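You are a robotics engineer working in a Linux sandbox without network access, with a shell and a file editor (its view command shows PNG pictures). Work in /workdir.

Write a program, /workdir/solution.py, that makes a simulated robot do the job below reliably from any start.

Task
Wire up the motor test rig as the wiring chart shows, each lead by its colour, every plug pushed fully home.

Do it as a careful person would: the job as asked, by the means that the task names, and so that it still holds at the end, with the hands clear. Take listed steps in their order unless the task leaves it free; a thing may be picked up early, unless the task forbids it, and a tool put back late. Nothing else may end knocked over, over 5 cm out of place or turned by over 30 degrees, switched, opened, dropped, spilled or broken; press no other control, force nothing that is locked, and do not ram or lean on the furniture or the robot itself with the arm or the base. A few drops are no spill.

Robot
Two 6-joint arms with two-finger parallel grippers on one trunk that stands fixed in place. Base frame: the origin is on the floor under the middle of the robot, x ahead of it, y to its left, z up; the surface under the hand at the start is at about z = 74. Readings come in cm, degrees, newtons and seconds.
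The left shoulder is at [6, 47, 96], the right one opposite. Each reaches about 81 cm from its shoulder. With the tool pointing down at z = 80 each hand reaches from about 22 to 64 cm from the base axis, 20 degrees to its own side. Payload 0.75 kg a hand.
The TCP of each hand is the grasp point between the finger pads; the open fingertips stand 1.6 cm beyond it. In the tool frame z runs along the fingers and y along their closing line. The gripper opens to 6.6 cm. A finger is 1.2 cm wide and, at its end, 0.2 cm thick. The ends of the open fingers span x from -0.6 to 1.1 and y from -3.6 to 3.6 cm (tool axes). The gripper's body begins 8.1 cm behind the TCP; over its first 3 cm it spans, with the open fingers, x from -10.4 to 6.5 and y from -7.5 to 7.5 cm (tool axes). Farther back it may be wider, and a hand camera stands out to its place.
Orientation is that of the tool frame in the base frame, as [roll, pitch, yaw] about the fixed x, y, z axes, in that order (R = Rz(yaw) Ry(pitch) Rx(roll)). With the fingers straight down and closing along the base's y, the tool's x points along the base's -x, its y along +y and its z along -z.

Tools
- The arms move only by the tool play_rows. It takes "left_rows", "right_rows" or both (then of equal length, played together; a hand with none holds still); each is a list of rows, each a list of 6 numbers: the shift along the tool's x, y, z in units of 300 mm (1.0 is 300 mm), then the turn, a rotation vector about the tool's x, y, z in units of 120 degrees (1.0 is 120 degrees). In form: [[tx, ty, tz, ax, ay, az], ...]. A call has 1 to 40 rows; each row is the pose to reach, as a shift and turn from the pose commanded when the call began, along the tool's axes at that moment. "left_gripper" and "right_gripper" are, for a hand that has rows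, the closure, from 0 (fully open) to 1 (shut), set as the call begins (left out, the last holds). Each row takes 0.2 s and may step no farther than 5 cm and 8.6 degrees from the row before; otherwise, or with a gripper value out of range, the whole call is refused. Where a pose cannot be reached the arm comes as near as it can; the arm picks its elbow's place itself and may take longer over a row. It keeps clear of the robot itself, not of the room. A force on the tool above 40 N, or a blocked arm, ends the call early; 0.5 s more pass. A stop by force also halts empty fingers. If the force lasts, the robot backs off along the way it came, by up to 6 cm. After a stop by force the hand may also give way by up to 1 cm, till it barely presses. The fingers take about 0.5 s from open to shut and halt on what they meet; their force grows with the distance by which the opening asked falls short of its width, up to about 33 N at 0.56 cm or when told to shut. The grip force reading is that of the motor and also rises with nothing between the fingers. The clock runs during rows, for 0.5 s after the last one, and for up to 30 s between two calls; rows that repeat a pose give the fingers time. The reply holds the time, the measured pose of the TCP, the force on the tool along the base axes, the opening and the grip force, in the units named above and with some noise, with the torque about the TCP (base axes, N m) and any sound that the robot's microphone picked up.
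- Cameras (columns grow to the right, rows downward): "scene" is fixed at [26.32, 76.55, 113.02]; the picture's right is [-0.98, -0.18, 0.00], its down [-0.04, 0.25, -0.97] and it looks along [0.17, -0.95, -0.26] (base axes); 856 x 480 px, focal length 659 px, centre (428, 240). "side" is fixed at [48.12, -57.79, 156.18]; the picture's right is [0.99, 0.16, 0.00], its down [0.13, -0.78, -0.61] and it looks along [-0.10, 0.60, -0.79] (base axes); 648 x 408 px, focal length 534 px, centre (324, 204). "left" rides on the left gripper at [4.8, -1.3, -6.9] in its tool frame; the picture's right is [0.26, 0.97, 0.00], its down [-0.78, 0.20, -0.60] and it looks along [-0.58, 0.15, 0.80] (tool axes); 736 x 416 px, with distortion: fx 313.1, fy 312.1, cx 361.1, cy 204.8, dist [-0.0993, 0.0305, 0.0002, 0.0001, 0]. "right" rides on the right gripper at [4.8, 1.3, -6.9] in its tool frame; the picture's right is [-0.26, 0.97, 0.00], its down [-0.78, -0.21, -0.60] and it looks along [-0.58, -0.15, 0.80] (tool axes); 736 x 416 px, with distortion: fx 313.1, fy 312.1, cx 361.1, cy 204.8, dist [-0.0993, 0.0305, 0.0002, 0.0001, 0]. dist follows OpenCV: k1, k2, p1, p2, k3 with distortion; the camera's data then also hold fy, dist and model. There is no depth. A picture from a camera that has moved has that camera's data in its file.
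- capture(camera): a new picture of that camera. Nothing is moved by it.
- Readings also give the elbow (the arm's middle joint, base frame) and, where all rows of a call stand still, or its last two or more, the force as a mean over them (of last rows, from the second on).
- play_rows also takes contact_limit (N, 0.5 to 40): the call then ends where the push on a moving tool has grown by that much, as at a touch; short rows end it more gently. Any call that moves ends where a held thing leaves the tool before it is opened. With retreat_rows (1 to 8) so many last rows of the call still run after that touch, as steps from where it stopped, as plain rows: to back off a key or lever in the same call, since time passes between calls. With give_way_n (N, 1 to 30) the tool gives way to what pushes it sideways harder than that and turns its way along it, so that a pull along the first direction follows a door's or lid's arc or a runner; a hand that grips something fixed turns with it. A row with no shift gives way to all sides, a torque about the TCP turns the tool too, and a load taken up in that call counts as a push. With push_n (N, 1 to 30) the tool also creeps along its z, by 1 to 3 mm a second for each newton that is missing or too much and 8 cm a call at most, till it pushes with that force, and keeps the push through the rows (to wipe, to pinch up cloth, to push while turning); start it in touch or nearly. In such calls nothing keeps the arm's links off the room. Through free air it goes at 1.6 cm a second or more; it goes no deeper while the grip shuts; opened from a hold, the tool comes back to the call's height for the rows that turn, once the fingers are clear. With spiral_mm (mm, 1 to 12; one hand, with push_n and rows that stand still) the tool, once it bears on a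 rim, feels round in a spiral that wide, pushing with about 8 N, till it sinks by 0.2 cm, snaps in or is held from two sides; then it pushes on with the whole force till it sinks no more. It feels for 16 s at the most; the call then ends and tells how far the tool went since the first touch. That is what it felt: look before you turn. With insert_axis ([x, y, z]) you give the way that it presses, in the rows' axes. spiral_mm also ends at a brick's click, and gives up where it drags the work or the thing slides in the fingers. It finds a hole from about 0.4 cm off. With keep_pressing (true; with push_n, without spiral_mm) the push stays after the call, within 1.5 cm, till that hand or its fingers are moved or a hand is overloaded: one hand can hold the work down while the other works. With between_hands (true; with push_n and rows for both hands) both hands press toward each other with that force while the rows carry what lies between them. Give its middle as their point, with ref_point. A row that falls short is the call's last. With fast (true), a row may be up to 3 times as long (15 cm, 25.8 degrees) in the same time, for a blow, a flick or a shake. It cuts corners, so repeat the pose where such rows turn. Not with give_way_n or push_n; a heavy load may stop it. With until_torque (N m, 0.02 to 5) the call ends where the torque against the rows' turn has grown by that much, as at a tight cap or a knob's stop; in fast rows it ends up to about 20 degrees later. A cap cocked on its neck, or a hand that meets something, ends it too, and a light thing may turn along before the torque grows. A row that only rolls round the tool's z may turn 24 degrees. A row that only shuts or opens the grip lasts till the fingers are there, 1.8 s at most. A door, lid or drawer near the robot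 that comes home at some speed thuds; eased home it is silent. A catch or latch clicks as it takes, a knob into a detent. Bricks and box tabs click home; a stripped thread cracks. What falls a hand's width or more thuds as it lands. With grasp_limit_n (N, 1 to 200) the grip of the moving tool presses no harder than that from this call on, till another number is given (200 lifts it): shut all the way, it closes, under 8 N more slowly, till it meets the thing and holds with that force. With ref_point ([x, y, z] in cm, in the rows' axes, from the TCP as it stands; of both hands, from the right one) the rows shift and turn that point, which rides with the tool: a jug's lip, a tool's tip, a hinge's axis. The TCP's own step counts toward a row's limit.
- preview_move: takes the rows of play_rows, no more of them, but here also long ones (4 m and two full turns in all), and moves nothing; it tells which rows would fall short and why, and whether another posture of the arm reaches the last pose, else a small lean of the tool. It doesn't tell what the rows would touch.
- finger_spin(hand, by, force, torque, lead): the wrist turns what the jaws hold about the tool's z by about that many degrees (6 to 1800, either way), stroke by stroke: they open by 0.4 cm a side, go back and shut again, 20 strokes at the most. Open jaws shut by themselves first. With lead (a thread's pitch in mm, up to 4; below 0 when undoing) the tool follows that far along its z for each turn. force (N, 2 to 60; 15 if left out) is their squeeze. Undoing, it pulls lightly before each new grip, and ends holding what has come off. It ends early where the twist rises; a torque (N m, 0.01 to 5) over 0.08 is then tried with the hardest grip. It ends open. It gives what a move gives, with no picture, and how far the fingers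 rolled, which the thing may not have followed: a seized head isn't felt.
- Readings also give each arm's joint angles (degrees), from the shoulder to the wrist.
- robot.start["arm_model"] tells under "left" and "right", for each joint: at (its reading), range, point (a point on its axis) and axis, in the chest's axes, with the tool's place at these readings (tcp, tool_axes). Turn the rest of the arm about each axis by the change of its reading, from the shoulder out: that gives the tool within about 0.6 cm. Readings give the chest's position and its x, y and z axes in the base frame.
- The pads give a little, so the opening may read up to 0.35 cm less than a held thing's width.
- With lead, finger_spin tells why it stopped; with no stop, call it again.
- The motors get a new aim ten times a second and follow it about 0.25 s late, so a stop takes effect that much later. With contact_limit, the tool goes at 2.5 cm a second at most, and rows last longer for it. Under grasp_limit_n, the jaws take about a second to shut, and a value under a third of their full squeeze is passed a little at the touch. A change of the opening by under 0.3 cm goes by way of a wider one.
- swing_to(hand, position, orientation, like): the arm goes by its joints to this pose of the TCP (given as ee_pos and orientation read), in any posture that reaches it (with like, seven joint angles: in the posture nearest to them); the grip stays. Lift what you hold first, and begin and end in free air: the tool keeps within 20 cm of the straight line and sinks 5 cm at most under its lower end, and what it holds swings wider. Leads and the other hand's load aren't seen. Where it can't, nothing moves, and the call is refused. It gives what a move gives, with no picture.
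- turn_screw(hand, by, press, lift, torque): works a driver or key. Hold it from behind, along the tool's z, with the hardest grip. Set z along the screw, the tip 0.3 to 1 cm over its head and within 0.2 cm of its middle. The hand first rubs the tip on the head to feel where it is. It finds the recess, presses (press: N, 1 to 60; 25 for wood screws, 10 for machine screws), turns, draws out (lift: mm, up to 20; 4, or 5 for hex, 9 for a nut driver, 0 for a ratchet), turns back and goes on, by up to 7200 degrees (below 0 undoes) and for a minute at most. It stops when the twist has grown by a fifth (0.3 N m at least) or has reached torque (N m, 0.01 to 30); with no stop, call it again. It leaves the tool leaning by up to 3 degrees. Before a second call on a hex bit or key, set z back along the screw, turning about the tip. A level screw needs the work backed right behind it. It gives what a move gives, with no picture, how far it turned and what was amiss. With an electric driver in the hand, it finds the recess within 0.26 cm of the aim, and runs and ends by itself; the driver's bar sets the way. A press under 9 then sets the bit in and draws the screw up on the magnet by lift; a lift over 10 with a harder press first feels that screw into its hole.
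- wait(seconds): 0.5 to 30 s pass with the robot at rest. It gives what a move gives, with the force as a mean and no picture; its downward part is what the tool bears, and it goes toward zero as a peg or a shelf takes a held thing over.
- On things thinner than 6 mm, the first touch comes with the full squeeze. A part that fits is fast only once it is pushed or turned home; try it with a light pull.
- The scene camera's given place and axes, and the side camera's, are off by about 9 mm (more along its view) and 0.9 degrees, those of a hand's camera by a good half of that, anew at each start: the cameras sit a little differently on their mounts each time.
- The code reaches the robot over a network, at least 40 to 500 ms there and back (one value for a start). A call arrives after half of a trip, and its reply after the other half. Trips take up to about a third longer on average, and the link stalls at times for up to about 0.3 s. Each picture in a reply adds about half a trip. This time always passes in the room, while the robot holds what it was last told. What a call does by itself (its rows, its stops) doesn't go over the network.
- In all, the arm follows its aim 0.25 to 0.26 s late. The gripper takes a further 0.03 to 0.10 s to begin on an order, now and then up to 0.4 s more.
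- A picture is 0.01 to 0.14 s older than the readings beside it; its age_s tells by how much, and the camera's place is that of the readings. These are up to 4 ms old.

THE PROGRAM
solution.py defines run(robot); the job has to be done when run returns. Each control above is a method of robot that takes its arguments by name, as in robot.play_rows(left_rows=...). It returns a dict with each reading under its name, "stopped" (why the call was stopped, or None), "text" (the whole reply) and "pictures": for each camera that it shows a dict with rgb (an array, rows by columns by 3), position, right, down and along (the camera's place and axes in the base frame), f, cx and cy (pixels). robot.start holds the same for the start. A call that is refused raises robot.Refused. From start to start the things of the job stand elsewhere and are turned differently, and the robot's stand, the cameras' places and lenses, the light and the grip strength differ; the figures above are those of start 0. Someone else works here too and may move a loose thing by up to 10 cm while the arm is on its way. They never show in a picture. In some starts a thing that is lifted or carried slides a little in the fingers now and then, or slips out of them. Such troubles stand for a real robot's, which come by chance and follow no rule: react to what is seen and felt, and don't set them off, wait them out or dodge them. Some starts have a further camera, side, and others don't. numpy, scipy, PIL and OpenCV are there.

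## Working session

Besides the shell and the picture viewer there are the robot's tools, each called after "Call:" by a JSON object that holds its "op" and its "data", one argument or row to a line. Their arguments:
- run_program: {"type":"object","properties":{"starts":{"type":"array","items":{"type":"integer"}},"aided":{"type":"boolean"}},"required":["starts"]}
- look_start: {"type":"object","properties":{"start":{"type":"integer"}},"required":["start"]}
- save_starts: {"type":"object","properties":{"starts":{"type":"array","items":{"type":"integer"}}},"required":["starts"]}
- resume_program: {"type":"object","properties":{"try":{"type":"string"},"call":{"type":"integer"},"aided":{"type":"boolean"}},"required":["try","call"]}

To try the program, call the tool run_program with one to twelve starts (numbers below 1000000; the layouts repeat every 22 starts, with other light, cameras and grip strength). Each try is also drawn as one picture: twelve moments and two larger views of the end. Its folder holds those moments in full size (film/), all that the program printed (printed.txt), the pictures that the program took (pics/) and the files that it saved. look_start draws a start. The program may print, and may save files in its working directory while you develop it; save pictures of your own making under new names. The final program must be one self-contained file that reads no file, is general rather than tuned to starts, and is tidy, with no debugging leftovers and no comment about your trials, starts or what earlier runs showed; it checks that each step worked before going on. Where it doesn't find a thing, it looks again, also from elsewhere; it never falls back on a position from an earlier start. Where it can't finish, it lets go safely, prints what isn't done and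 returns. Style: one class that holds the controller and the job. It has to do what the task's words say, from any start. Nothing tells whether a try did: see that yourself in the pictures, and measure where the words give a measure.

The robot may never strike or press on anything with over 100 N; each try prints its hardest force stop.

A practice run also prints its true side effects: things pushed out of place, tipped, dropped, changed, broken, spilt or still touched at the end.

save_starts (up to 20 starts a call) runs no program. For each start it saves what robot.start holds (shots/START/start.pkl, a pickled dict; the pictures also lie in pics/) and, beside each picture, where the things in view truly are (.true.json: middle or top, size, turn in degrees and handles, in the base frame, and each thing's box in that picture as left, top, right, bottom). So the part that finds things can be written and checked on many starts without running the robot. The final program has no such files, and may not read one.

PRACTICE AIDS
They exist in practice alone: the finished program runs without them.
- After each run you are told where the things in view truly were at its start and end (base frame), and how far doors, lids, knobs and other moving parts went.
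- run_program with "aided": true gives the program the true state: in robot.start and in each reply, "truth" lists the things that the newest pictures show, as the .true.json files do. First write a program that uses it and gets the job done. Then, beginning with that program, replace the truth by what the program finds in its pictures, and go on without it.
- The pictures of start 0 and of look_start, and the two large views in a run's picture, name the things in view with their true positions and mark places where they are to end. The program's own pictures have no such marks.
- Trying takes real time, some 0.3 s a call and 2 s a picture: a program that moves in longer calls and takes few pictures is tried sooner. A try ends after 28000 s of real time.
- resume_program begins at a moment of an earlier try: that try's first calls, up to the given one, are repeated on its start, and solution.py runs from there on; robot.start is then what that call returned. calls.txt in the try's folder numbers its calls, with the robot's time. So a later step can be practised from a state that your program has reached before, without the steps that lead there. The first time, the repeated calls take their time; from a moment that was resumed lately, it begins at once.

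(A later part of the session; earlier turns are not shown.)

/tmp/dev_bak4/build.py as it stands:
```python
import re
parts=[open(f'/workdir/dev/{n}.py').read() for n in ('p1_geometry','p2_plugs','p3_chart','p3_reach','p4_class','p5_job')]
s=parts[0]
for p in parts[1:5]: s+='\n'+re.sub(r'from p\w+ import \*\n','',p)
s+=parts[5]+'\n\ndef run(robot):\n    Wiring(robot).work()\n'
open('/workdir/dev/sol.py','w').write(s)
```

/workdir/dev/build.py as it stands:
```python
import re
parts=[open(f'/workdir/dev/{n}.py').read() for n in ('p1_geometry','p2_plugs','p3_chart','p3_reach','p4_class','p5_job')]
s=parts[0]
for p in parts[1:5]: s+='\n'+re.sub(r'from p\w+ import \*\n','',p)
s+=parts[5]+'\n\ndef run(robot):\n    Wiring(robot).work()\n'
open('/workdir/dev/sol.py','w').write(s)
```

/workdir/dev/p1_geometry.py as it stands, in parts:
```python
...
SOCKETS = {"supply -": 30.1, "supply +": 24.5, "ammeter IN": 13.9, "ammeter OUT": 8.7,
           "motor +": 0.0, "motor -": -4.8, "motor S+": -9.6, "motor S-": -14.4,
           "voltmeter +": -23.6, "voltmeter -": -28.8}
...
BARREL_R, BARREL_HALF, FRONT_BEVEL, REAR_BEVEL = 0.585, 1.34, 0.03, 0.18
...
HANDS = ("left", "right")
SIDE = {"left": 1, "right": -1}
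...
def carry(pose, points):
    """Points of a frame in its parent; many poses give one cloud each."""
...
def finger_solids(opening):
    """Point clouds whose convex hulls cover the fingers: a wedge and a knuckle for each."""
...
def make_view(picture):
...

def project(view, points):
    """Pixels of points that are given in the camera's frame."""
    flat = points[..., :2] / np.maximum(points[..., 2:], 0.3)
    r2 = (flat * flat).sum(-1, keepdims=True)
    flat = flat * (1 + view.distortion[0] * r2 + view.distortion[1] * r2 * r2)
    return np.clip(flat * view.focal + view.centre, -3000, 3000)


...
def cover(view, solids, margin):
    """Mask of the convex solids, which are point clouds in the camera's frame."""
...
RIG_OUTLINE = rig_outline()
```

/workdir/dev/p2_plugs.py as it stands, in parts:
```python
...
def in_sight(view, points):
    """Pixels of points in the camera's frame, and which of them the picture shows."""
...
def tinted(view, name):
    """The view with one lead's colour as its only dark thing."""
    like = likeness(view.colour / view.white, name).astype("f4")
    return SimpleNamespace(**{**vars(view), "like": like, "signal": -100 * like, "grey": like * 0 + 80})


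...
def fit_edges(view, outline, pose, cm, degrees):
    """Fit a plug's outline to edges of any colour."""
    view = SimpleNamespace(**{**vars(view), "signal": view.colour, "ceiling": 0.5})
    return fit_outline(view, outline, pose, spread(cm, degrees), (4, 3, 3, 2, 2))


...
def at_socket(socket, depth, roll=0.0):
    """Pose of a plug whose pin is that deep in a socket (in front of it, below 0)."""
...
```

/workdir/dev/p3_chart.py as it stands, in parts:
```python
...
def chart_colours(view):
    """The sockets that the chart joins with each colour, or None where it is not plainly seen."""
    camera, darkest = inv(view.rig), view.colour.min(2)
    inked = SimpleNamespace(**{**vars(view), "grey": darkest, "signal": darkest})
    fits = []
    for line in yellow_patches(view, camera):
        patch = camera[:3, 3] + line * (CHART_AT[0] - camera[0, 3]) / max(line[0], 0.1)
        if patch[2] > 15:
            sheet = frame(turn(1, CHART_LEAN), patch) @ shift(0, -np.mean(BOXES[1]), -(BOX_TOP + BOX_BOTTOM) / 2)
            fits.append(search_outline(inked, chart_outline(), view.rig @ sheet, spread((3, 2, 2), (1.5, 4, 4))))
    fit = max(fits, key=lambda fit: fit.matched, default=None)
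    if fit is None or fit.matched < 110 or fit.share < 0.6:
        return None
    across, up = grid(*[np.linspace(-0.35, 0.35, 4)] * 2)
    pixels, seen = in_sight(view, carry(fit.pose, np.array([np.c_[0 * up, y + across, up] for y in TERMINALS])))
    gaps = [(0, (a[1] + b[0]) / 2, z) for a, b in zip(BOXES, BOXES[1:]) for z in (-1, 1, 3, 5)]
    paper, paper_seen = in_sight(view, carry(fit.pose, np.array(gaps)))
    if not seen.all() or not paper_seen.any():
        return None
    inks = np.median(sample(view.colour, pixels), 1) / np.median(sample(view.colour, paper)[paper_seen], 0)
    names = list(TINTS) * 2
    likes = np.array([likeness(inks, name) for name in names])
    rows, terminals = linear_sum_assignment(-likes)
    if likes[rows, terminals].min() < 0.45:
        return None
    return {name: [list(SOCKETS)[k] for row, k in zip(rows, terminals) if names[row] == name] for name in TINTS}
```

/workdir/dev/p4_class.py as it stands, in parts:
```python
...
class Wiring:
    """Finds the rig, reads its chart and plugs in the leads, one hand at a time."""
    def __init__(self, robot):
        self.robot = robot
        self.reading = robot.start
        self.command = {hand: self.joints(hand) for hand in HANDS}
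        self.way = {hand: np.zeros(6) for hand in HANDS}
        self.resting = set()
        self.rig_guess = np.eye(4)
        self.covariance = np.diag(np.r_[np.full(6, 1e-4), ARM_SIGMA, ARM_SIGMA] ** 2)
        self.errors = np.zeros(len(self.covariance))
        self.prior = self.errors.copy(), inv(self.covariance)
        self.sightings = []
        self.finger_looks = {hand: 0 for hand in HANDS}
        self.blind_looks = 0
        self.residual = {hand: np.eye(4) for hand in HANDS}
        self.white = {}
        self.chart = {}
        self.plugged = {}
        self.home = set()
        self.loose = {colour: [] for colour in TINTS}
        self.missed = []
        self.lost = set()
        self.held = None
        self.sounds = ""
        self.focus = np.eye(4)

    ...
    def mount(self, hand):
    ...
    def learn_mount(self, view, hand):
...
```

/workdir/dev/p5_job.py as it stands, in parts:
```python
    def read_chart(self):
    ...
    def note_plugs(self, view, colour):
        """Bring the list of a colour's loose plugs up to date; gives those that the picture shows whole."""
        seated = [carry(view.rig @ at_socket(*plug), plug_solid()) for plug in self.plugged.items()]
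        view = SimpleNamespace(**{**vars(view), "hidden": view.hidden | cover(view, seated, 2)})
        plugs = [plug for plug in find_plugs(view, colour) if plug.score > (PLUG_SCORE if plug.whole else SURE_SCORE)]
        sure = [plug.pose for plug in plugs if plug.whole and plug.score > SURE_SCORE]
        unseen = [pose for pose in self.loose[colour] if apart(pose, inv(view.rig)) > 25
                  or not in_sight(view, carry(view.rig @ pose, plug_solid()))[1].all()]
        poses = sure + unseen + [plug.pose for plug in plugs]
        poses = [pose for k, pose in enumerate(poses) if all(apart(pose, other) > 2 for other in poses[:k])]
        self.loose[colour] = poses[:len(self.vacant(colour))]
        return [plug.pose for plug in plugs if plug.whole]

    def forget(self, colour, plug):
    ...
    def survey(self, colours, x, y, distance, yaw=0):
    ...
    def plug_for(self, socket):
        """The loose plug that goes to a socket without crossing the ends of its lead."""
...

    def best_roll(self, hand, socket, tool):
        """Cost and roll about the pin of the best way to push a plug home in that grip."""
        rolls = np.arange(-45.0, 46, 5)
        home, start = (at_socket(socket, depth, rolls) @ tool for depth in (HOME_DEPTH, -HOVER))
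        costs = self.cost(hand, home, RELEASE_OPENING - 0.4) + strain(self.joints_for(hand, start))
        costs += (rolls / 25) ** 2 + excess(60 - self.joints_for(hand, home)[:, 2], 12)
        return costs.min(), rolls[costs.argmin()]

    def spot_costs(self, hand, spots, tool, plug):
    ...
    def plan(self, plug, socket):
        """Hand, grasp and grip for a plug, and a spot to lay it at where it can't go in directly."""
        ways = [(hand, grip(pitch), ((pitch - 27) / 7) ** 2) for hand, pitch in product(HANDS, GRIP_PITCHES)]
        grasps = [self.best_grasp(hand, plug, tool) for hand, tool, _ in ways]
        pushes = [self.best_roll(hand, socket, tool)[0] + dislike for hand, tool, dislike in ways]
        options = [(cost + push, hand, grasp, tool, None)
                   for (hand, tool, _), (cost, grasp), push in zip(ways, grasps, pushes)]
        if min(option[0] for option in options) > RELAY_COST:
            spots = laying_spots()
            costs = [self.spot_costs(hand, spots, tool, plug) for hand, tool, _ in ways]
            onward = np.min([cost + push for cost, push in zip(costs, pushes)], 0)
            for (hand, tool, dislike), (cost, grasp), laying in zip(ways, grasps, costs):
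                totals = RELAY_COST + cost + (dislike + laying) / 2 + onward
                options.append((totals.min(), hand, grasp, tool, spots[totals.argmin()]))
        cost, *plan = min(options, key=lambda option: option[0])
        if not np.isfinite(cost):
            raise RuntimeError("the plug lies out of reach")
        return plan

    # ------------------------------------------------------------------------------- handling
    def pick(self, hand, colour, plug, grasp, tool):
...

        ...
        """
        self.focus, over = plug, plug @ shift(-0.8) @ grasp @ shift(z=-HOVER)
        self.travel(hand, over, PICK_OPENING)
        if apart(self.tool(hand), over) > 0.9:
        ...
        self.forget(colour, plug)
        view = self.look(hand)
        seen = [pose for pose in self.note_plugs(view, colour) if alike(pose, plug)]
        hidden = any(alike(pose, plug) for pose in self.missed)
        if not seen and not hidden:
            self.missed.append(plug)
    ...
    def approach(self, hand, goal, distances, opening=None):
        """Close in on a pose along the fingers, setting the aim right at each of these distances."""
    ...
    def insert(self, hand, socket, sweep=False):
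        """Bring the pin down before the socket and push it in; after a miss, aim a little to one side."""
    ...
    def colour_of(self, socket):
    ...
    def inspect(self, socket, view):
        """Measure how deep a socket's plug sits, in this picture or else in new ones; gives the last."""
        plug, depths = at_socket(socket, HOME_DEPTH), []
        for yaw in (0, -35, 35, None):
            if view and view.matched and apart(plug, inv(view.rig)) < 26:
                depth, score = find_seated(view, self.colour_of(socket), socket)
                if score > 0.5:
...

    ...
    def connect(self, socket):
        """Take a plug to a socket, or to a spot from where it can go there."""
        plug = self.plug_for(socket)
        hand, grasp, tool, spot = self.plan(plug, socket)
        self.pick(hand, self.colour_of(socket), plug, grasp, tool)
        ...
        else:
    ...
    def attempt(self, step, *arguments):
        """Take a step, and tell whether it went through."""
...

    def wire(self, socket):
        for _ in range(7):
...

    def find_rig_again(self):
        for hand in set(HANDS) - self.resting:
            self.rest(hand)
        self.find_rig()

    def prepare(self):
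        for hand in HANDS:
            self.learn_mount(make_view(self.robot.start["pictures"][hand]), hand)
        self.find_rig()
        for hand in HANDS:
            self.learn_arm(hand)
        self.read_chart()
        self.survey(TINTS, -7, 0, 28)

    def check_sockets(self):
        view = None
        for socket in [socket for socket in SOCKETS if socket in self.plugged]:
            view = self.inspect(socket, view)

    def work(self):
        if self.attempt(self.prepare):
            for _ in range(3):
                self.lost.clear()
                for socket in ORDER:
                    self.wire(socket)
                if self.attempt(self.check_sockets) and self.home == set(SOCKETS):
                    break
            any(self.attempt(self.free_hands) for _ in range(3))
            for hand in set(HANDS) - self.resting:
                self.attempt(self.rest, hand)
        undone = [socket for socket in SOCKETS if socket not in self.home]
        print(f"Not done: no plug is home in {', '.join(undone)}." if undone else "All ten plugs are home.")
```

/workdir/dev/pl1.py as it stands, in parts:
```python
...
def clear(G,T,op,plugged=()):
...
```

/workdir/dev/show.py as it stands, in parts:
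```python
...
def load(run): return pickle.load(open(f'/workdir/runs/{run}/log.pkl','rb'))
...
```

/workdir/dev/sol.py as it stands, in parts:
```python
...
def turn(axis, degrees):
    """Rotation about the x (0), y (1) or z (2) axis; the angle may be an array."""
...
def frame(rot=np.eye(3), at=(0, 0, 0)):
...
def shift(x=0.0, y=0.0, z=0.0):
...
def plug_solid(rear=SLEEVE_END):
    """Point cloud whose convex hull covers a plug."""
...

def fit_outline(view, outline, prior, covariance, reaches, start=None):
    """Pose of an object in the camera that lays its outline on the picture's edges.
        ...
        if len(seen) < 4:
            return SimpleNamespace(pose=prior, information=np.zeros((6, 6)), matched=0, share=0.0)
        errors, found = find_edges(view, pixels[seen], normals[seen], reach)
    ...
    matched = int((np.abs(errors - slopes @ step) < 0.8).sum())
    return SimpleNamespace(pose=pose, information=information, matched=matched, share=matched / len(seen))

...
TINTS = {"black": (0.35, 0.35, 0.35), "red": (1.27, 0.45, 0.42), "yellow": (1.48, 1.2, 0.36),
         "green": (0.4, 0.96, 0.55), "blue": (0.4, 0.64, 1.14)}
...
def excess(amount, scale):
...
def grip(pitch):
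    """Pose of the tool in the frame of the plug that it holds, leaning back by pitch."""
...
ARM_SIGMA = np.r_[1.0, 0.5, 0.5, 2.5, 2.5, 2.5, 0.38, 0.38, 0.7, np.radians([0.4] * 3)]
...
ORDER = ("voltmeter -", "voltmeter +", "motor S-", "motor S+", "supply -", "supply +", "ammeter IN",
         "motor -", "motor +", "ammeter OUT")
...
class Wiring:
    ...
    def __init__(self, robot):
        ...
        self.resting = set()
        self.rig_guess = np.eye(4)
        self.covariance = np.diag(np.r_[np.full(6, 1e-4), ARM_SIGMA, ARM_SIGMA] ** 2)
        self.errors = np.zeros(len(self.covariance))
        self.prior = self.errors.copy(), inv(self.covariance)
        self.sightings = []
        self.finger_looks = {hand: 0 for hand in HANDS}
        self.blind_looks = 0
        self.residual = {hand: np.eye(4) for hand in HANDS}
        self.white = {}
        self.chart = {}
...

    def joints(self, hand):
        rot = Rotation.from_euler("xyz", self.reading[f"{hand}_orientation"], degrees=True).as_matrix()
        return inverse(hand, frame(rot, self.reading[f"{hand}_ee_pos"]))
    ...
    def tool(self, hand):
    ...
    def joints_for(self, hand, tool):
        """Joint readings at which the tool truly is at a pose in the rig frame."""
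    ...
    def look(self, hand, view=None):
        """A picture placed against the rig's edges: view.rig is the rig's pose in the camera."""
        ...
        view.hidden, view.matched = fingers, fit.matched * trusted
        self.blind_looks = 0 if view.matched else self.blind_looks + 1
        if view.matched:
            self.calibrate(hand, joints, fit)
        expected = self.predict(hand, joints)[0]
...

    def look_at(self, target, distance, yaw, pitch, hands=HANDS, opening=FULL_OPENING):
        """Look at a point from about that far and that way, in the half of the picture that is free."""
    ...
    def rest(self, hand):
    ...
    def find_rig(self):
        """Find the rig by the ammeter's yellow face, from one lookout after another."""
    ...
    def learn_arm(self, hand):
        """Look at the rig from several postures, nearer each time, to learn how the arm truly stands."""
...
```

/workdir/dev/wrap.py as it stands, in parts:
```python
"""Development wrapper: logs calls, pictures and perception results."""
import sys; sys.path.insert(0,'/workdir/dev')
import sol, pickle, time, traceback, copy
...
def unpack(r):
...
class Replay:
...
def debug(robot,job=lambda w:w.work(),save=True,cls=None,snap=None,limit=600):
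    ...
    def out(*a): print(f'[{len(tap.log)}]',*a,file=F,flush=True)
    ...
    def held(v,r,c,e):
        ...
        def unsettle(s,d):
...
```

View /workdir/v/a.jpg

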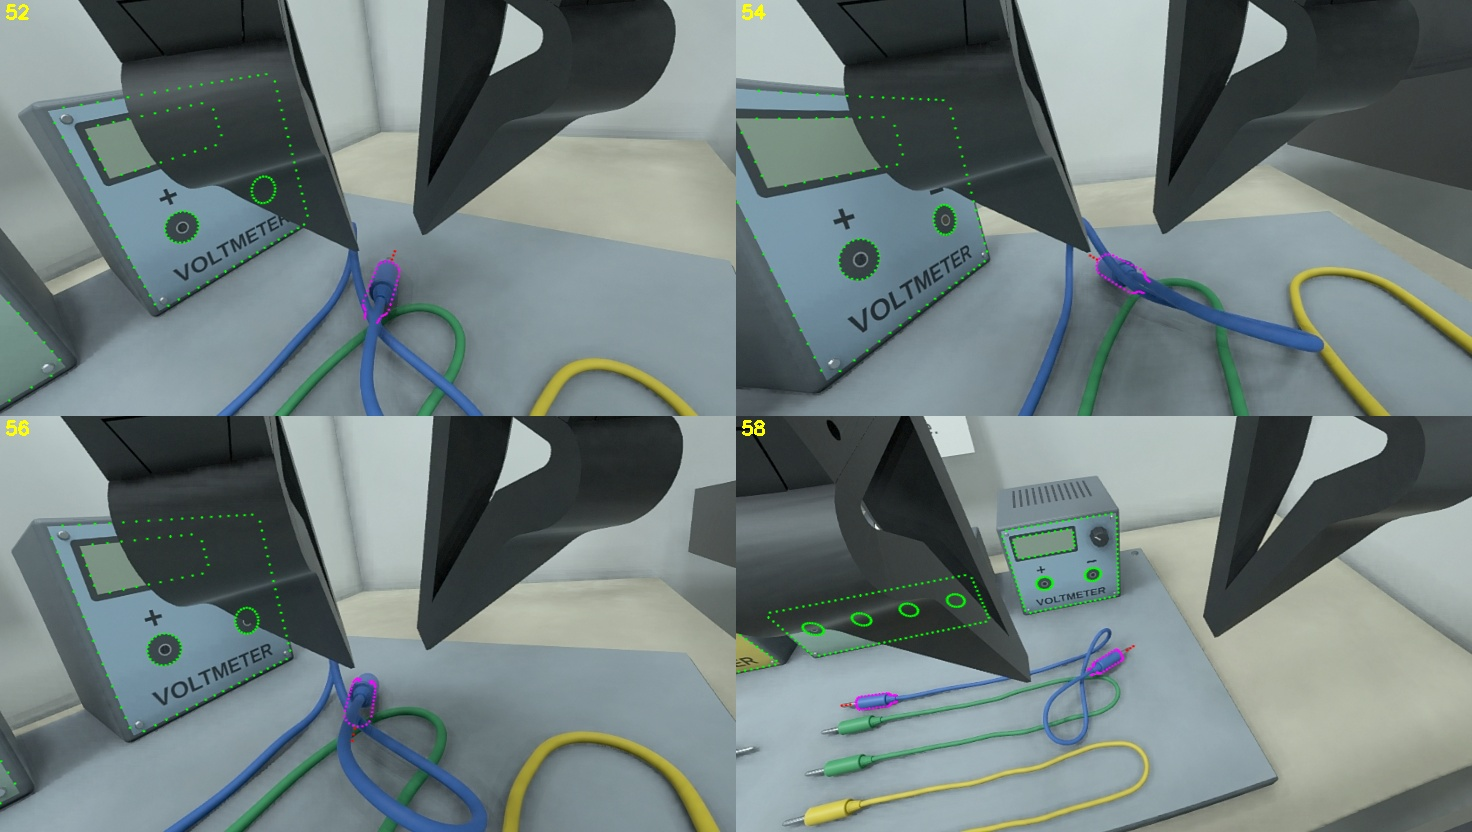

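```bash
cd /workdir; grep -h " look [a-z]* 0 " runs/021_*/debug.txt runs/023_*/debug.txt runs/018_start[134]*/debug.txt runs/024_start2020/debug.txt | awk '{print $5}' | sort -n | xargs;  grep " look [a-z]* 0 0\.[0-5]" runs/021_*/debug.txt runs/023_*/debug.txt runs/018_start[134]*/debug.txt | cut -c1-110; python3 dev/show.py 024_start2020 37 40 43 76
```

```text
0.0 0.0 0.0 0.0 0.0 0.0 0.0 0.0 0.0 0.0 0.0 0.0 0.0 0.0 0.0 0.0 0.0 0.0 0.0 0.0 0.0 0.0 0.0 0.0 0.0 0.0 0.0 0.1 0.54 0.62 0.64 0.65 0.67 0.68 0.7 0.7 0.71 0.72 0.72 0.73 0.73 0.75 0.75 0.75 0.77 0.81 0.85 0.85 0.86 0.87 0.87 0.88 0.89 0.9 0.92 1.0 1.0 1.0 1.0 1.0 1.0 1.0
runs/021_start1101/debug.txt:[22]  look right 0 0.0 at [ -8.47 -11.94  39.91] res [-0.  0.  0.] [ 0.  0. -0.]
runs/021_start117/debug.txt:[22]  look right 0 0.0 at [-9.26 -3.59 39.88] res [ 0. -0. -0.] [-0. -0.  0.]
runs/021_start117/debug.txt:[398]  look right 0 0.0 at [-10.02 -40.54  12.87] res [0. 0. 0.] [-0. -0.  0.]
runs/021_start117/debug.txt:[464]  look right 0 0.0 at [-10.05 -40.11  13.01] res [ 0.  0. -0.] [ 0. -0.  0.]
runs/021_start117/debug.txt:[530]  look right 0 0.0 at [ -9.78 -40.09  12.82] res [ 0.  0. -0.] [-0.  0.  0.]
runs/021_start1217/debug.txt:[22]  look right 0 0.0 at [-9.29 -3.8  39.72] res [-0.  0.  0.] [-0. -0.  0.]
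runs/021_start1332/debug.txt:[22]  look right 0 0.0 at [ -8.46 -12.05  40.1 ] res [-0.  0. -0.] [-0.  0.  0.]
runs/021_start1443/debug.txt:[22]  look right 0 0.0 at [-9.16 -3.55 39.95] res [-0. -0. -0.] [0. 0. 0.]
runs/021_start1559/debug.txt:[22]  look right 0 0.0 at [-9.12 -3.58 39.71] res [-0.  0. -0.] [-0.  0. -0.]
runs/021_start1670/debug.txt:[22]  look right 0 0.0 at [ -8.84 -12.09  39.65] res [ 0.  0. -0.] [ 0.  0. -0.]
runs/021_start1670/debug.txt:[315]  look left 0 0.1 at [-15.17  -6.23   3.67] res [ 0. -0.  0.] [ 0.  0. -0.]
runs/021_start226/debug.txt:[22]  look right 0 0.0 at [ -8.98 -12.26  39.83] res [-0.  0. -0.] [ 0.  0. -0.]
runs/021_start226/debug.txt:[211]  look left 0 0.0 at [-10.32   7.54   3.04] res [-0.  0.  0.] [-0.  0.  0.]
runs/021_start226/debug.txt:[237]  look left 0 0.54 at [-13.23   9.37   6.06] res [0. 0. 0.] [ 0. -0.  0.]
runs/021_start226/debug.txt:[240]  look left 0 0.0 at [-14.85   7.37   3.41] res [-0.  0. -0.] [ 0. -0. -0.]
runs/023_start1332/debug.txt:[22]  look right 0 0.0 at [ -8.49 -12.    40.29] res [-0.  0. -0.] [-0.  0.  0.]
runs/023_start1559/debug.txt:[22]  look right 0 0.0 at [-9.1  -3.56 39.72] res [ 0. -0.  0.] [ 0. -0.  0.]
runs/023_start1670/debug.txt:[22]  look right 0 0.0 at [ -8.79 -11.98  39.75] res [0. 0. 0.] [-0.  0. -0.]
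runs/023_start1670/debug.txt:[322]  look left 0 0.0 at [-14.85  -6.25   3.67] res [ 0.  0. -0.] [ 0.  0. -0.]
runs/018_start115/debug.txt:[22]  look right 0 0.0 at [ -8.55 -12.12  39.74] res [-0.  0. -0.] [-0.  0. -0.]
runs/018_start115/debug.txt:[275]  look left 0 0.0 at [-11.    -6.61   3.54] res [-0.  0. -0.] [ 0. -0. -0.]
runs/018_start115/debug.txt:[324]  look left 0 0.0 at [-15.38  -6.73   3.38] res [ 0. -0.  0.] [-0. -0.  0.]
runs/018_start340/debug.txt:[22]  look right 0 0.0 at [-9.15 -3.69 39.86] res [-0. -0. -0.] [0. 0. 0.]
runs/018_start455/debug.txt:[25]  look right 0 0.0 at [-9.15 -3.39 40.01] res [ 0. -0. -0.] [ 0.  0. -0.]
runs/018_start455/debug.txt:[217]  look left 0 0.0 at [-13.51   7.62   3.32] res [ 0.  0. -0.] [ 0. -0.  0.]
```

View /workdir/v/a.jpg

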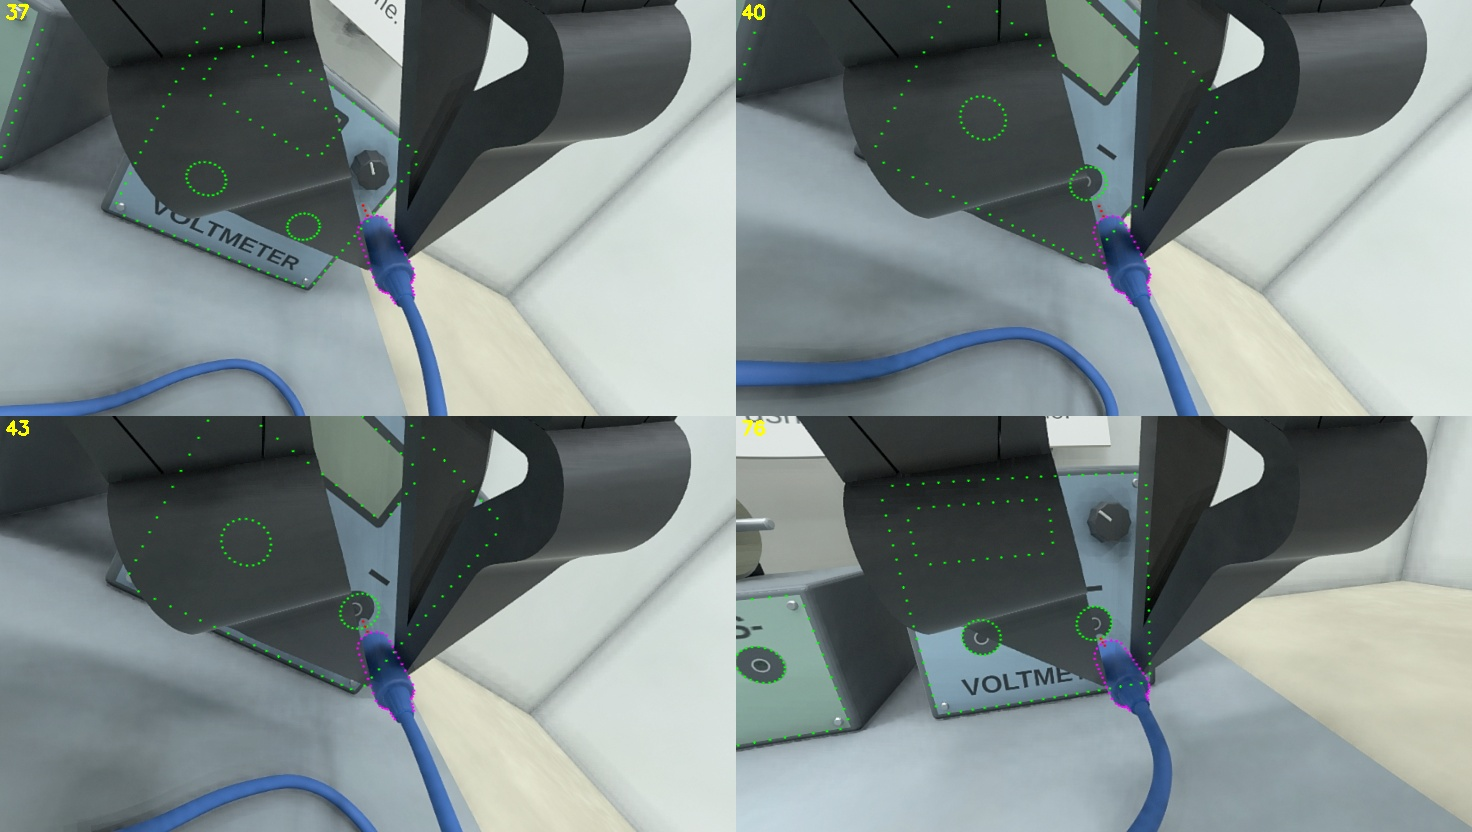

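```bash
cd /workdir; python3 - <<'E'
def sub(f,a,b):
    s=open(f).read(); assert s.count(a)==1,(f,a); open(f,'w').write(s.replace(a,b))
sub('dev/p4_class.py','''        self.reading = robot.start
''','''        self.reading = robot.start
        self.first_view = {hand: make_view(robot.start["pictures"][hand]) for hand in HANDS}
''')
sub('dev/p5_job.py','''self.learn_mount(make_view(self.robot.start["pictures"][hand]), hand)''','''self.learn_mount(self.first_view[hand], hand)''')
sub('dev/p5_job.py','''    def best_roll(self, hand, socket, tool):
''','''    def edges_in_sight(self, hand, tools):
        """How many samples of the rig's outline a hand that holds a plug sees from each of these poses."""
        solids = [carry(inv(self.mount(hand)), solid) for solid in finger_solids(2 * BARREL_R)]
        view = altered(self.first_view[hand], hidden=cover(self.first_view[hand], solids, 4))
        return in_sight(view, carry(inv(tools @ self.mount(hand)), RIG_OUTLINE[:, 0]))[1].sum(-1)

    def best_roll(self, hand, socket, tool):
''')
sub('dev/p1_geometry.py','''def project(view, points):''','''def altered(view, **changes):
    return SimpleNamespace(**{**vars(view), **changes})


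def project(view, points):''')
sub('dev/p2_plugs.py','''SimpleNamespace(**{**vars(view), "like": like, "signal": -100 * like, "grey": like * 0 + 80})''','''altered(view, like=like, signal=-100 * like, grey=like * 0 + 80)''')
sub('dev/p2_plugs.py','''SimpleNamespace(**{**vars(view), "signal": view.colour, "ceiling": 0.5})''','''altered(view, signal=view.colour, ceiling=0.5)''')
sub('dev/p3_chart.py','''SimpleNamespace(**{**vars(view), "grey": darkest, "signal": darkest})''','''altered(view, grey=darkest, signal=darkest)''')
sub('dev/p5_job.py','''SimpleNamespace(**{**vars(view), "hidden": view.hidden | cover(view, seated, 2)})''','''altered(view, hidden=view.hidden | cover(view, seated, 2))''')
E
python3 dev/build.py; cat > dev/v1.py <<'E'
import sys; sys.path.insert(0,'/workdir/dev')
from wrap import *
D=pickle.load(open('/workdir/runs/024_start2020/log.pkl','rb'))
class R: start=unpack(D['start'])
w=Wiring(R); rolls=np.arange(-45.,46,10)
print(rolls)
for s in SOCKETS:
    for h in HANDS:
        if SIDE[h]*SOCKETS[s]<-15: continue
        print(f'{s:12}{h:6}',*[w.edges_in_sight(h,at_socket(s,-1.4,rolls)@grip(p)) for p in (21,27,39)])
E
python3 dev/v1.py
```

```text
[-45. -35. -25. -15.  -5.   5.  15.  25.  35.  45.]
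supply -    left   [172 149 136 104  67  49  44  36  26  23] [142 145 135 110  82  59  52  47  29  28] [102 109 117 121 100  84  64  61  57  45]
supply +    left   [165 159 130 102  77  61  54  40  49  61] [149 152 134 112  92  77  62  59  65  77] [132 129 130 135 106  94  83  91 102 106]
ammeter IN  left   [143 154 146 118 115 136 158 163 168 172] [127 131 144 136 134 147 171 178 175 176] [ 94 104 125 155 167 184 184 196 201 201]
ammeter IN  right  [376 355 274 220 167 104 109 124 144 156] [390 338 257 213 181 117 117 115 130 125] [245 273 241 214 199 151 143 106 103  93]
ammeter OUT left   [145 154 150 117 127 135 163 187 196 202] [117 127 146 134 161 165 175 203 208 219] [ 90 107 126 163 191 193 203 232 239 234]
ammeter OUT right  [348 339 284 208 153  87 110 124 133 152] [353 328 271 216 169 105 125 117 138 134] [249 273 238 222 192 157 149 111 106 113]
motor +     left   [139 140 137 121 113 136 191 265 305 308] [138 139 141 133 125 156 197 271 307 312] [107 111 134 156 155 180 207 249 290 281]
motor +     right  [262 261 249 199 135 113 117 134 161 170] [270 262 249 197 160 133 126 131 152 158] [263 273 235 214 198 162 148 126 121 110]
motor -     left   [156 150 133 102 100 149 214 275 336 338] [132 125 129 112 122 170 210 280 327 346] [106 110 116 142 158 192 209 259 289 273]
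motor -     right  [223 221 223 187 143 112 106 137 157 165] [230 223 229 203 157 128 117 132 132 144] [243 254 241 233 187 155 146 118 112  96]
motor S+    left   [164 158 140 106 101 159 209 309 373 379] [154 137 130 118 118 166 216 292 344 388] [107 114 123 158 170 202 221 254 295 262]
motor S+    right  [182 181 172 152 133 107 108 135 147 153] [189 184 194 168 150 126 114 137 127 128] [214 215 218 188 180 167 148 119 111 106]
motor S-    left   [168 149 126 114 112 148 212 308 395 418] [155 145 131 126 133 170 213 270 359 420] [117 113 126 151 167 199 203 253 280 272]
motor S-    right  [151 143 130 111  93 102 119 140 144 139] [158 146 146 127 113 116 130 138 139 136] [178 173 165 142 157 146 153 134 110 108]
voltmeter + right  [ 50  48  50  55  54  94 118 149 153 137] [ 64  59  62  65  80 113 119 138 119 111] [ 88  87  94  90 109 132 141 123  96  78]
voltmeter - right  [ 28  27  31  42  45  69 103 140 155 148] [ 27  30  47  53  55  86 110 132 135 133] [ 49  54  55  59  80 103 120 125 104 100]
```

```bash
cd /workdir; cat > dev/v2.py <<'E'
import sys; sys.path.insert(0,'/workdir/dev')
from wrap import *
D=pickle.load(open('/workdir/runs/024_start2020/log.pkl','rb'))
class R: start=unpack(D['start'])
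w=Wiring(R)
L=[(48.1,-8.3,0),(47.9,4.9,-3),(42.6,-7.2,0),(46.2,-2.1,3),(46.7,-2.5,4),(48,11.7,-2),(40.4,2.8,-1),(46.7,-7.3,2),(46.9,-6.7,5),(50.6,-7.7,0),(47.1,-14.4,4),(42,-16.4,3),(48.9,4.7,0),(49.5,-4.8,0),(46.9,15,5),(39.6,-5,3),(51.1,-9,2),(47.6,2.1,-2),(38.5,1.7,-1),(49.8,-3.9,0),(43.5,7.9,0),(48.2,-1.6,-1)]
for k,(x,y,a) in enumerate(L):
    w.rig_guess=frame(turn(2,a),(x,y,75.4)); o=[]
    for s,h in (('supply -','left'),('supply +','left'),('voltmeter +','right'),('voltmeter -','right')):
        t=''
        for p in (21,27,33):
            c,r=w.best_roll(h,s,grip(p)); t+=f' {r:3.0f}/{w.edges_in_sight(h,at_socket(s,-1.4,np.array([r]))@grip(p))[0]:3d}/{c:3.1f}'
        o.append(t)
    print(f'{k:2}',' |'.join(o))
E
python3 dev/v2.py > /tmp/before.txt; python3 - <<'E'
def sub(f,a,b):
    s=open(f).read(); assert s.count(a)==1,(f,a); open(f,'w').write(s.replace(a,b))
sub('/workdir/dev/p5_job.py','''        costs += (rolls / 25) ** 2 + excess(60 - self.joints_for(hand, home)[:, 2], 12)
''','''        costs += (rolls / 25) ** 2 + excess(60 - self.joints_for(hand, home)[:, 2], 12)
        costs += excess(58 - self.edges_in_sight(hand, shift(-3) @ home), 10)
''')
E
python3 dev/build.py; python3 dev/v2.py > /tmp/after.txt; diff /tmp/before.txt /tmp/after.txt; grep -c . /tmp/after.txt
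```

```text
1,5c1,5
<  0   -5/ 67/0.4   0/ 70/0.5   0/ 83/0.2 | -45/165/inf   0/ 88/20.6   0/ 97/2.6 |  -5/ 54/0.3 -10/ 64/0.2 -10/ 77/0.3 | -45/ 28/9.6 -45/ 27/9.5 -15/ 54/3.0
<  1    0/ 54/1.2 -30/141/1.6  15/ 58/0.9 | -45/165/inf  10/ 71/21.8  10/ 80/2.8 |   0/ 75/0.3   0/ 94/0.1   0/109/0.1 | -45/ 28/9.9 -45/ 27/9.5  -5/ 69/2.7
<  2    0/ 54/0.6   0/ 70/0.6   5/ 74/0.3 | -45/165/inf   0/ 88/20.6   0/ 97/2.6 |  -5/ 54/0.4 -10/ 64/0.2 -10/ 77/0.3 | -45/ 28/9.6 -45/ 27/9.5 -15/ 54/3.0
<  3    0/ 54/0.6   0/ 70/1.2   5/ 74/0.4 | -45/165/inf   0/ 88/20.6   0/ 97/2.6 |   0/ 75/0.3  -5/ 80/0.1 -10/ 77/0.2 | -45/ 28/9.6 -45/ 27/9.5 -15/ 54/3.0
<  4    0/ 54/0.6   0/ 70/0.9   5/ 74/0.3 | -45/165/inf   0/ 88/20.6   0/ 97/2.6 |   0/ 75/0.3  -5/ 80/0.2 -10/ 77/0.2 | -45/ 28/9.6 -45/ 27/9.5 -15/ 54/3.0
---
>  0   -5/ 67/0.4   0/ 70/0.5   0/ 83/0.2 | -45/165/inf   0/ 88/20.6   0/ 97/2.6 |  -5/ 54/0.4 -10/ 64/0.2 -10/ 77/0.3 |  10/ 93/14.4 -45/ 27/18.5 -15/ 54/3.0
>  1  -25/136/1.4 -30/141/1.6  15/ 58/0.9 | -45/165/inf  10/ 71/21.8  10/ 80/2.8 |   0/ 75/0.3   0/ 94/0.1   0/109/0.1 |  10/ 93/12.5   5/ 86/14.4  -5/ 69/2.7
>  2   -5/ 67/0.8   0/ 70/0.6   5/ 74/0.3 | -45/165/inf   0/ 88/20.6   0/ 97/2.6 |  -5/ 54/0.5 -10/ 64/0.2 -10/ 77/0.3 | -45/ 28/18.6 -45/ 27/18.5 -15/ 54/3.0
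>  3    0/ 54/0.9   0/ 70/1.2   5/ 74/0.4 | -45/165/inf   0/ 88/20.6   0/ 97/2.6 |   0/ 75/0.3  -5/ 80/0.1 -10/ 77/0.2 |  10/ 93/13.9 -45/ 27/18.5 -15/ 54/3.0
>  4    0/ 54/0.8   0/ 70/0.9   5/ 74/0.3 | -45/165/inf   0/ 88/20.6   0/ 97/2.6 |   0/ 75/0.3  -5/ 80/0.2 -10/ 77/0.2 |  10/ 93/12.9 -45/ 27/18.5 -15/ 54/3.0
7,14c7,14
<  6  -30/147/2.0 -35/145/2.0  10/ 63/0.7 | -45/165/inf   5/ 77/21.7  10/ 80/2.8 |   0/ 75/0.3   0/ 94/0.1   0/109/0.1 | -45/ 28/9.6 -45/ 27/9.5  -5/ 69/2.7
<  7   -5/ 67/0.5   0/ 70/0.5   0/ 83/0.2 | -45/165/inf   0/ 88/20.6   0/ 97/2.6 |  -5/ 54/0.3 -10/ 64/0.2 -10/ 77/0.4 | -45/ 28/9.6 -45/ 27/9.5 -15/ 54/3.1
<  8   -5/ 67/0.5   0/ 70/0.5   0/ 83/0.1 | -45/165/inf   0/ 88/20.6   0/ 97/2.6 |  -5/ 54/0.3 -10/ 64/0.2 -15/ 71/0.4 | -45/ 28/9.6 -45/ 27/9.5 -15/ 54/3.3
<  9   -5/ 67/0.3   0/ 70/0.5   0/ 83/0.3 | -45/165/inf   0/ 88/20.6   0/ 97/2.6 |  -5/ 54/0.3 -10/ 64/0.2 -10/ 77/0.3 | -45/ 28/9.6 -45/ 27/9.5 -15/ 54/3.0
< 10   -5/ 67/0.3  -5/ 82/0.1   0/ 83/0.1 | -45/165/inf   0/ 88/20.6   0/ 97/2.6 | -10/ 54/0.5 -15/ 65/0.6 -20/ 80/0.7 | -45/ 28/9.6 -45/ 27/9.5  25/124/3.7
< 11   -5/ 67/0.3  -5/ 82/0.1   0/ 83/0.1 | -45/165/inf   0/ 88/20.6   0/ 97/2.6 | -15/ 55/0.7 -20/ 65/0.7 -20/ 80/0.7 | -45/ 28/9.6 -45/ 27/9.5  25/124/3.6
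< 12    0/ 54/1.1 -30/141/1.9  15/ 58/0.9 | -45/165/inf   0/ 88/21.6  10/ 80/2.8 |   0/ 75/0.3   0/ 94/0.1   0/109/0.1 | -45/ 28/10.6 -45/ 27/9.5  -5/ 69/2.7
< 13   -5/ 67/0.5   0/ 70/0.6   5/ 74/0.4 | -45/165/inf   0/ 88/20.6   0/ 97/2.6 |   0/ 75/0.3  -5/ 80/0.1 -10/ 77/0.2 | -45/ 28/9.6 -45/ 27/9.5 -15/ 54/3.0
---
>  6  -30/147/2.0 -35/145/2.0  10/ 63/0.7 | -45/165/inf   5/ 77/21.7  10/ 80/2.8 |   0/ 75/0.3   0/ 94/0.1   0/109/0.1 | -45/ 28/18.6   5/ 86/17.6  -5/ 69/2.7
>  7   -5/ 67/0.5   0/ 70/0.5   0/ 83/0.2 | -45/165/inf   0/ 88/20.6   0/ 97/2.6 |  -5/ 54/0.4 -10/ 64/0.2 -10/ 77/0.4 |  10/ 93/14.4 -45/ 27/18.5 -15/ 54/3.1
>  8   -5/ 67/0.5   0/ 70/0.5   0/ 83/0.1 | -45/165/inf   0/ 88/20.6   0/ 97/2.6 |  -5/ 54/0.4 -10/ 64/0.2 -15/ 71/0.4 |  10/ 93/12.6 -45/ 27/18.5 -15/ 54/3.3
>  9   -5/ 67/0.3   0/ 70/0.5   0/ 83/0.3 | -45/165/inf   0/ 88/20.6   0/ 97/2.6 |   0/ 75/0.4 -10/ 64/0.2 -10/ 77/0.3 |  10/ 93/12.6 -45/ 27/18.5 -15/ 54/3.0
> 10   -5/ 67/0.3  -5/ 82/0.1   0/ 83/0.1 | -45/165/inf   0/ 88/20.6   0/ 97/2.6 | -15/ 55/0.7 -15/ 65/0.6 -20/ 80/0.7 |  10/ 93/12.0  15/110/15.8  25/124/3.7
> 11   -5/ 67/0.3  -5/ 82/0.1   0/ 83/0.1 | -45/165/inf   0/ 88/20.6   0/ 97/2.6 | -15/ 55/0.8 -20/ 65/0.7 -20/ 80/0.7 |  10/ 93/13.4  15/110/16.4  25/124/3.6
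> 12    0/ 54/1.4 -30/141/1.9  15/ 58/0.9 | -45/165/inf   0/ 88/21.6  10/ 80/2.8 |   0/ 75/0.3   0/ 94/0.1   0/109/0.1 |  10/ 93/12.0   5/ 86/14.6  -5/ 69/2.7
> 13   -5/ 67/0.5   0/ 70/0.6   5/ 74/0.4 | -45/165/inf   0/ 88/20.6   0/ 97/2.6 |   0/ 75/0.3  -5/ 80/0.1 -10/ 77/0.2 |  10/ 93/13.0 -45/ 27/18.5 -15/ 54/3.0
16,22c16,22
< 15    0/ 54/0.6   0/ 70/0.7   0/ 83/0.3 | -45/165/inf   0/ 88/20.6   0/ 97/2.6 |  -5/ 54/0.4 -10/ 64/0.2 -10/ 77/0.3 | -45/ 28/9.6 -45/ 27/9.5 -15/ 54/3.0
< 16   -5/ 67/0.3  -5/ 82/0.3   0/ 83/0.1 | -45/165/inf   0/ 88/20.6   0/ 97/2.6 |  -5/ 54/0.3 -10/ 64/0.2 -15/ 71/0.4 | -45/ 28/9.6 -45/ 27/9.5 -15/ 54/3.3
< 17    0/ 54/0.9 -35/145/2.0  10/ 63/0.8 | -45/165/inf   0/ 88/21.3  10/ 80/2.8 |   0/ 75/0.3   0/ 94/0.1   0/109/0.1 | -45/ 28/9.6 -45/ 27/9.5  -5/ 69/2.7
< 18  -35/149/2.3 -35/145/2.0  10/ 63/0.6 | -45/165/inf   5/ 77/21.7   5/ 88/2.7 |   0/ 75/0.3   0/ 94/0.1  -5/ 94/0.1 | -45/ 28/9.6 -45/ 27/9.5  -5/ 69/2.7
< 19   -5/ 67/0.5   0/ 70/0.7   5/ 74/0.4 | -45/165/inf   0/ 88/20.6   0/ 97/2.6 |   0/ 75/0.3  -5/ 80/0.1 -10/ 77/0.2 | -45/ 28/9.6 -45/ 27/9.5 -10/ 57/2.9
< 20  -25/136/1.6 -30/141/1.5  20/ 60/1.0 | -45/165/inf  10/ 71/21.8  10/ 80/2.9 |   0/ 75/0.3   0/ 94/0.1   0/109/0.1 | -45/ 28/9.7 -45/ 27/9.5   0/ 79/2.7
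< 21    0/ 54/0.6   0/ 70/1.5  10/ 63/0.5 | -45/165/inf   0/ 88/20.6   5/ 88/2.7 |   0/ 75/0.3  -5/ 80/0.1  -5/ 94/0.1 | -45/ 28/9.6 -45/ 27/9.5 -10/ 57/2.8
---
> 15    0/ 54/0.8   0/ 70/0.7   0/ 83/0.3 | -45/165/inf   0/ 88/20.6   0/ 97/2.6 |  -5/ 54/0.5 -10/ 64/0.2 -10/ 77/0.3 | -45/ 28/18.6 -45/ 27/18.5 -15/ 54/3.0
> 16   -5/ 67/0.3  -5/ 82/0.3   0/ 83/0.1 | -45/165/inf   0/ 88/20.6   0/ 97/2.6 |   0/ 75/0.4 -10/ 64/0.2 -15/ 71/0.4 |  10/ 93/11.9 -45/ 27/18.5 -15/ 54/3.3
> 17    0/ 54/1.2 -35/145/2.0  10/ 63/0.8 | -45/165/inf   0/ 88/21.3  10/ 80/2.8 |   0/ 75/0.3   0/ 94/0.1   0/109/0.1 |  10/ 93/13.3   5/ 86/16.0  -5/ 69/2.7
> 18  -35/149/2.3 -35/145/2.0  10/ 63/0.6 | -45/165/inf   5/ 77/21.7   5/ 88/2.7 |   0/ 75/0.3   0/ 94/0.1  -5/ 94/0.1 | -45/ 28/18.6 -45/ 27/18.5  -5/ 69/2.7
> 19   -5/ 67/0.5   0/ 70/0.7   5/ 74/0.4 | -45/165/inf   0/ 88/20.6   0/ 97/2.6 |   0/ 75/0.3  -5/ 80/0.1 -10/ 77/0.2 |  10/ 93/12.8 -45/ 27/18.5 -10/ 57/2.9
> 20  -25/136/1.6 -30/141/1.5  20/ 60/1.0 | -45/165/inf  10/ 71/21.8  10/ 80/2.9 |   0/ 75/0.3   0/ 94/0.1   0/109/0.1 |  10/ 93/12.7   5/ 86/14.3   0/ 79/2.7
> 21    0/ 54/0.9   0/ 70/1.5  10/ 63/0.5 | -45/165/inf   0/ 88/20.6   5/ 88/2.7 |   0/ 75/0.3  -5/ 80/0.1  -5/ 94/0.1 |  10/ 93/14.2 -45/ 27/18.5 -10/ 57/2.8
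22
```

```bash
cd /workdir; python3 - <<'E'
def sub(f,a,b,n=1):
    s=open(f).read(); assert s.count(a)==n,(f,a,s.count(a)); open(f,'w').write(s.replace(a,b))
G,C,J='dev/p1_geometry.py','dev/p4_class.py','dev/p5_job.py'
sub(G,'''SimpleNamespace(pose=prior, information=np.zeros((6, 6)), matched=0, share=0.0)''','''no_fit(prior)''',2)
sub(G,'''def fit_outline(view,''','''def no_fit(pose):
    return SimpleNamespace(pose=pose, information=np.zeros((6, 6)), seen=0, matched=0, share=0.0)


def fit_outline(view,''')
sub(G,'''information=information, matched=matched, share=matched / len(seen))''','''information=information, seen=len(seen), matched=matched,
                           share=matched / len(seen))''')
sub(C,'''        self.rig_guess = np.eye(4)
        self.covariance = np.diag(np.r_[np.full(6, 1e-4), ARM_SIGMA, ARM_SIGMA] ** 2)
        self.errors = np.zeros(len(self.covariance))
        self.prior = self.errors.copy(), inv(self.covariance)
        self.sightings = []
        self.finger_looks = {hand: 0 for hand in HANDS}
        self.blind_looks = 0
        self.residual = {hand: np.eye(4) for hand in HANDS}
''','''        self.rig_guess = np.eye(4)
        self.reset_calibration()
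        self.blind_looks = 0
        self.astray = False
''')
sub(C,'''    def joints(self, hand):
''','''    def reset_calibration(self):
        self.covariance = np.diag(np.r_[np.full(6, 1e-4), ARM_SIGMA, ARM_SIGMA] ** 2)
        self.errors = np.zeros(len(self.covariance))
        self.prior = self.errors.copy(), inv(self.covariance)
        self.sightings = []
        self.finger_looks = {hand: 0 for hand in HANDS}
        self.residual = {hand: np.eye(4) for hand in HANDS}

    def joints(self, hand):
''')
sub(C,'''        self.blind_looks = 0 if view.matched else self.blind_looks + 1
''','''        self.blind_looks = 0 if view.matched else self.blind_looks + 1
        self.astray = not view.matched and (self.astray or fit.seen > 80)
''')
sub(C,'''    def look_at(self,''','''    def check_rig(self):
        """Raises if many of the rig's edges should have shown in a picture and did not."""
        if self.astray:
            raise RuntimeError("the rig is not where it was")

    def look_at(self,''')
sub(J,'''        seated = [carry(view.rig @ at_socket(*plug), plug_solid()) for plug in self.plugged.items()]
''','''        self.check_rig()
        seated = [carry(view.rig @ at_socket(*plug), plug_solid()) for plug in self.plugged.items()]
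''')
sub(J,'''        view = self.look(hand)
        if self.held.colour != "black":
''','''        view = self.look(hand)
        self.check_rig()
        if self.held.colour != "black":
''')
sub(J,'''        for yaw in (0, -35, 35, None):
''','''        for yaw in (0, -35, 35, None):
            self.check_rig()
''')
sub(J,'''            self.look(hand)
            self.approach(hand, plug @ tool, distances)
''','''            self.look(hand)
            self.check_rig()
            self.approach(hand, plug @ tool, distances)
''')
sub(J,'''        if not np.isfinite(cost):
            raise RuntimeError("the plug lies out of reach")
''','''        if not np.isfinite(cost):
            self.forget(self.colour_of(socket), plug)
            raise RuntimeError("the plug lies out of reach")
''')
sub(J,'''        plug = self.plug_for(socket)
''','''        self.focus = plug = self.plug_for(socket)
''')
sub(J,'''        self.focus, over = plug, plug @ shift(-0.8)''','''        over = plug @ shift(-0.8)''')
s=open(J).read()
s=s[:s.index('    def wire(self, socket):')]+'''    def find_rig_again(self):
        self.loose = {colour: [] for colour in TINTS}
        self.withdraw()
        self.find_rig()

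    def withdraw(self):
        for hand in set(HANDS) - self.resting:
            self.rest(hand)

    def take_step(self, step, *arguments):
        """Attempt a step of the job; if it fails, free the hands and find the rig anew where it is lost."""
        if self.attempt(step, *arguments):
            return True
        any(self.attempt(self.free_hands) for _ in range(3))
        if (self.astray or self.blind_looks > 2) and not self.held:
            self.attempt(self.find_rig_again)
        return False

    def prepare(self):
        self.reset_calibration()
        for hand in HANDS:
            self.learn_mount(self.first_view[hand], hand)
        self.find_rig()
        for hand in HANDS:
            self.learn_arm(hand)
        self.read_chart()
        self.survey(TINTS, -7, 0, 28)

    def wire(self, socket):
        for _ in range(7):
            if socket in self.home or self.colour_of(socket) in self.lost:
                return
            self.take_step(self.push_again if socket in self.plugged else self.connect, socket)

    def check_sockets(self):
        view = None
        for socket in [socket for socket in SOCKETS if socket in self.plugged]:
            view = self.inspect(socket, view)

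    def work(self):
        if any(self.attempt(self.prepare) for _ in range(3)):
            for _ in range(3):
                self.lost.clear()
                for socket in ORDER:
                    self.wire(socket)
                if self.take_step(self.check_sockets) and self.home == set(SOCKETS):
                    break
            any(self.attempt(self.free_hands) for _ in range(3))
            any(self.attempt(self.withdraw) for _ in range(3))
        undone = [socket for socket in SOCKETS if socket not in self.home]
        print(f"Not done: no plug is home in {', '.join(undone)}." if undone else "All ten plugs are home.")
'''
open(J,'w').write(s)
E
python3 dev/build.py; sed -n '/def find_rig(self)/,/def learn_arm/p' dev/sol.py
```

```text
    def find_rig(self):
        """Find the rig by the ammeter's yellow face, from one lookout after another."""
        self.unsettle(RIG_UNKNOWN)
        for number in range(len(LOOKOUTS)):
            for hand in HANDS:
                self.move(hand, [inverse(hand, self.lookout(hand, number))], 3.5)
                view, joints = self.capture(hand), self.joints(hand)
                camera, fits = forward(hand, joints) @ self.mount(hand), []
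                for self.rig_guess in rig_guesses(view, camera):
                    fit = self.match(view, hand, joints, RIG_OUTLINE)
                    fits.append((fit.matched * (fit.share > 0.6), self.rig_guess))
                matched, self.rig_guess = max(fits, key=lambda fit: fit[0], default=(0, self.rig_guess))
                if matched > 150 and self.look(hand, view).matched:
                    return
                self.move(hand, [inverse(hand, self.lookout(hand, 0))], 3.5)
        raise RuntimeError("the rig was not found")

    def learn_arm(self, hand):
```

```bash
cd /workdir; cat > solution.py <<'E'
import sys; sys.path.insert(0,'/workdir/dev')
import wrap, sol, numpy as np
class Shifty(sol.Wiring):
    """Practice only: falsifies the believed place of the rig, as if someone had moved it."""
    rng=None; shifts=0; last=-99
    def travel(s,hand,tool,opening=None):
        s.rng=s.rng or np.random.default_rng(int(abs(s.robot.start['left_ee_pos'][0])*1000)+1)
        if s.shifts<3 and len(s.robot.log)>s.last+50 and s.rng.random()<0.07 and s.tool(hand)[2,3]>5:
            s.shifts+=1; s.last=len(s.robot.log)
            a=s.rng.uniform(0,6.28); d=s.rng.uniform(2,10)
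            s.unsettle(np.zeros((6,6)))
            s.rig_guess=s.rig_guess@sol.shift(d*np.cos(a),d*np.sin(a))
            s.out('SHIFT',d*np.cos(a),d*np.sin(a),'held',bool(s.held))
        super().travel(hand,tool,opening)
def run(robot):
    near=any('rig' in t['name'] and t['centre'][0]<39 for t in robot.start['truth'])
    wrap.debug(robot,cls=None if near else Shifty,limit=650)
E
cp solution.py dev/shifty_driver.txt
```

```text
(no output)
```

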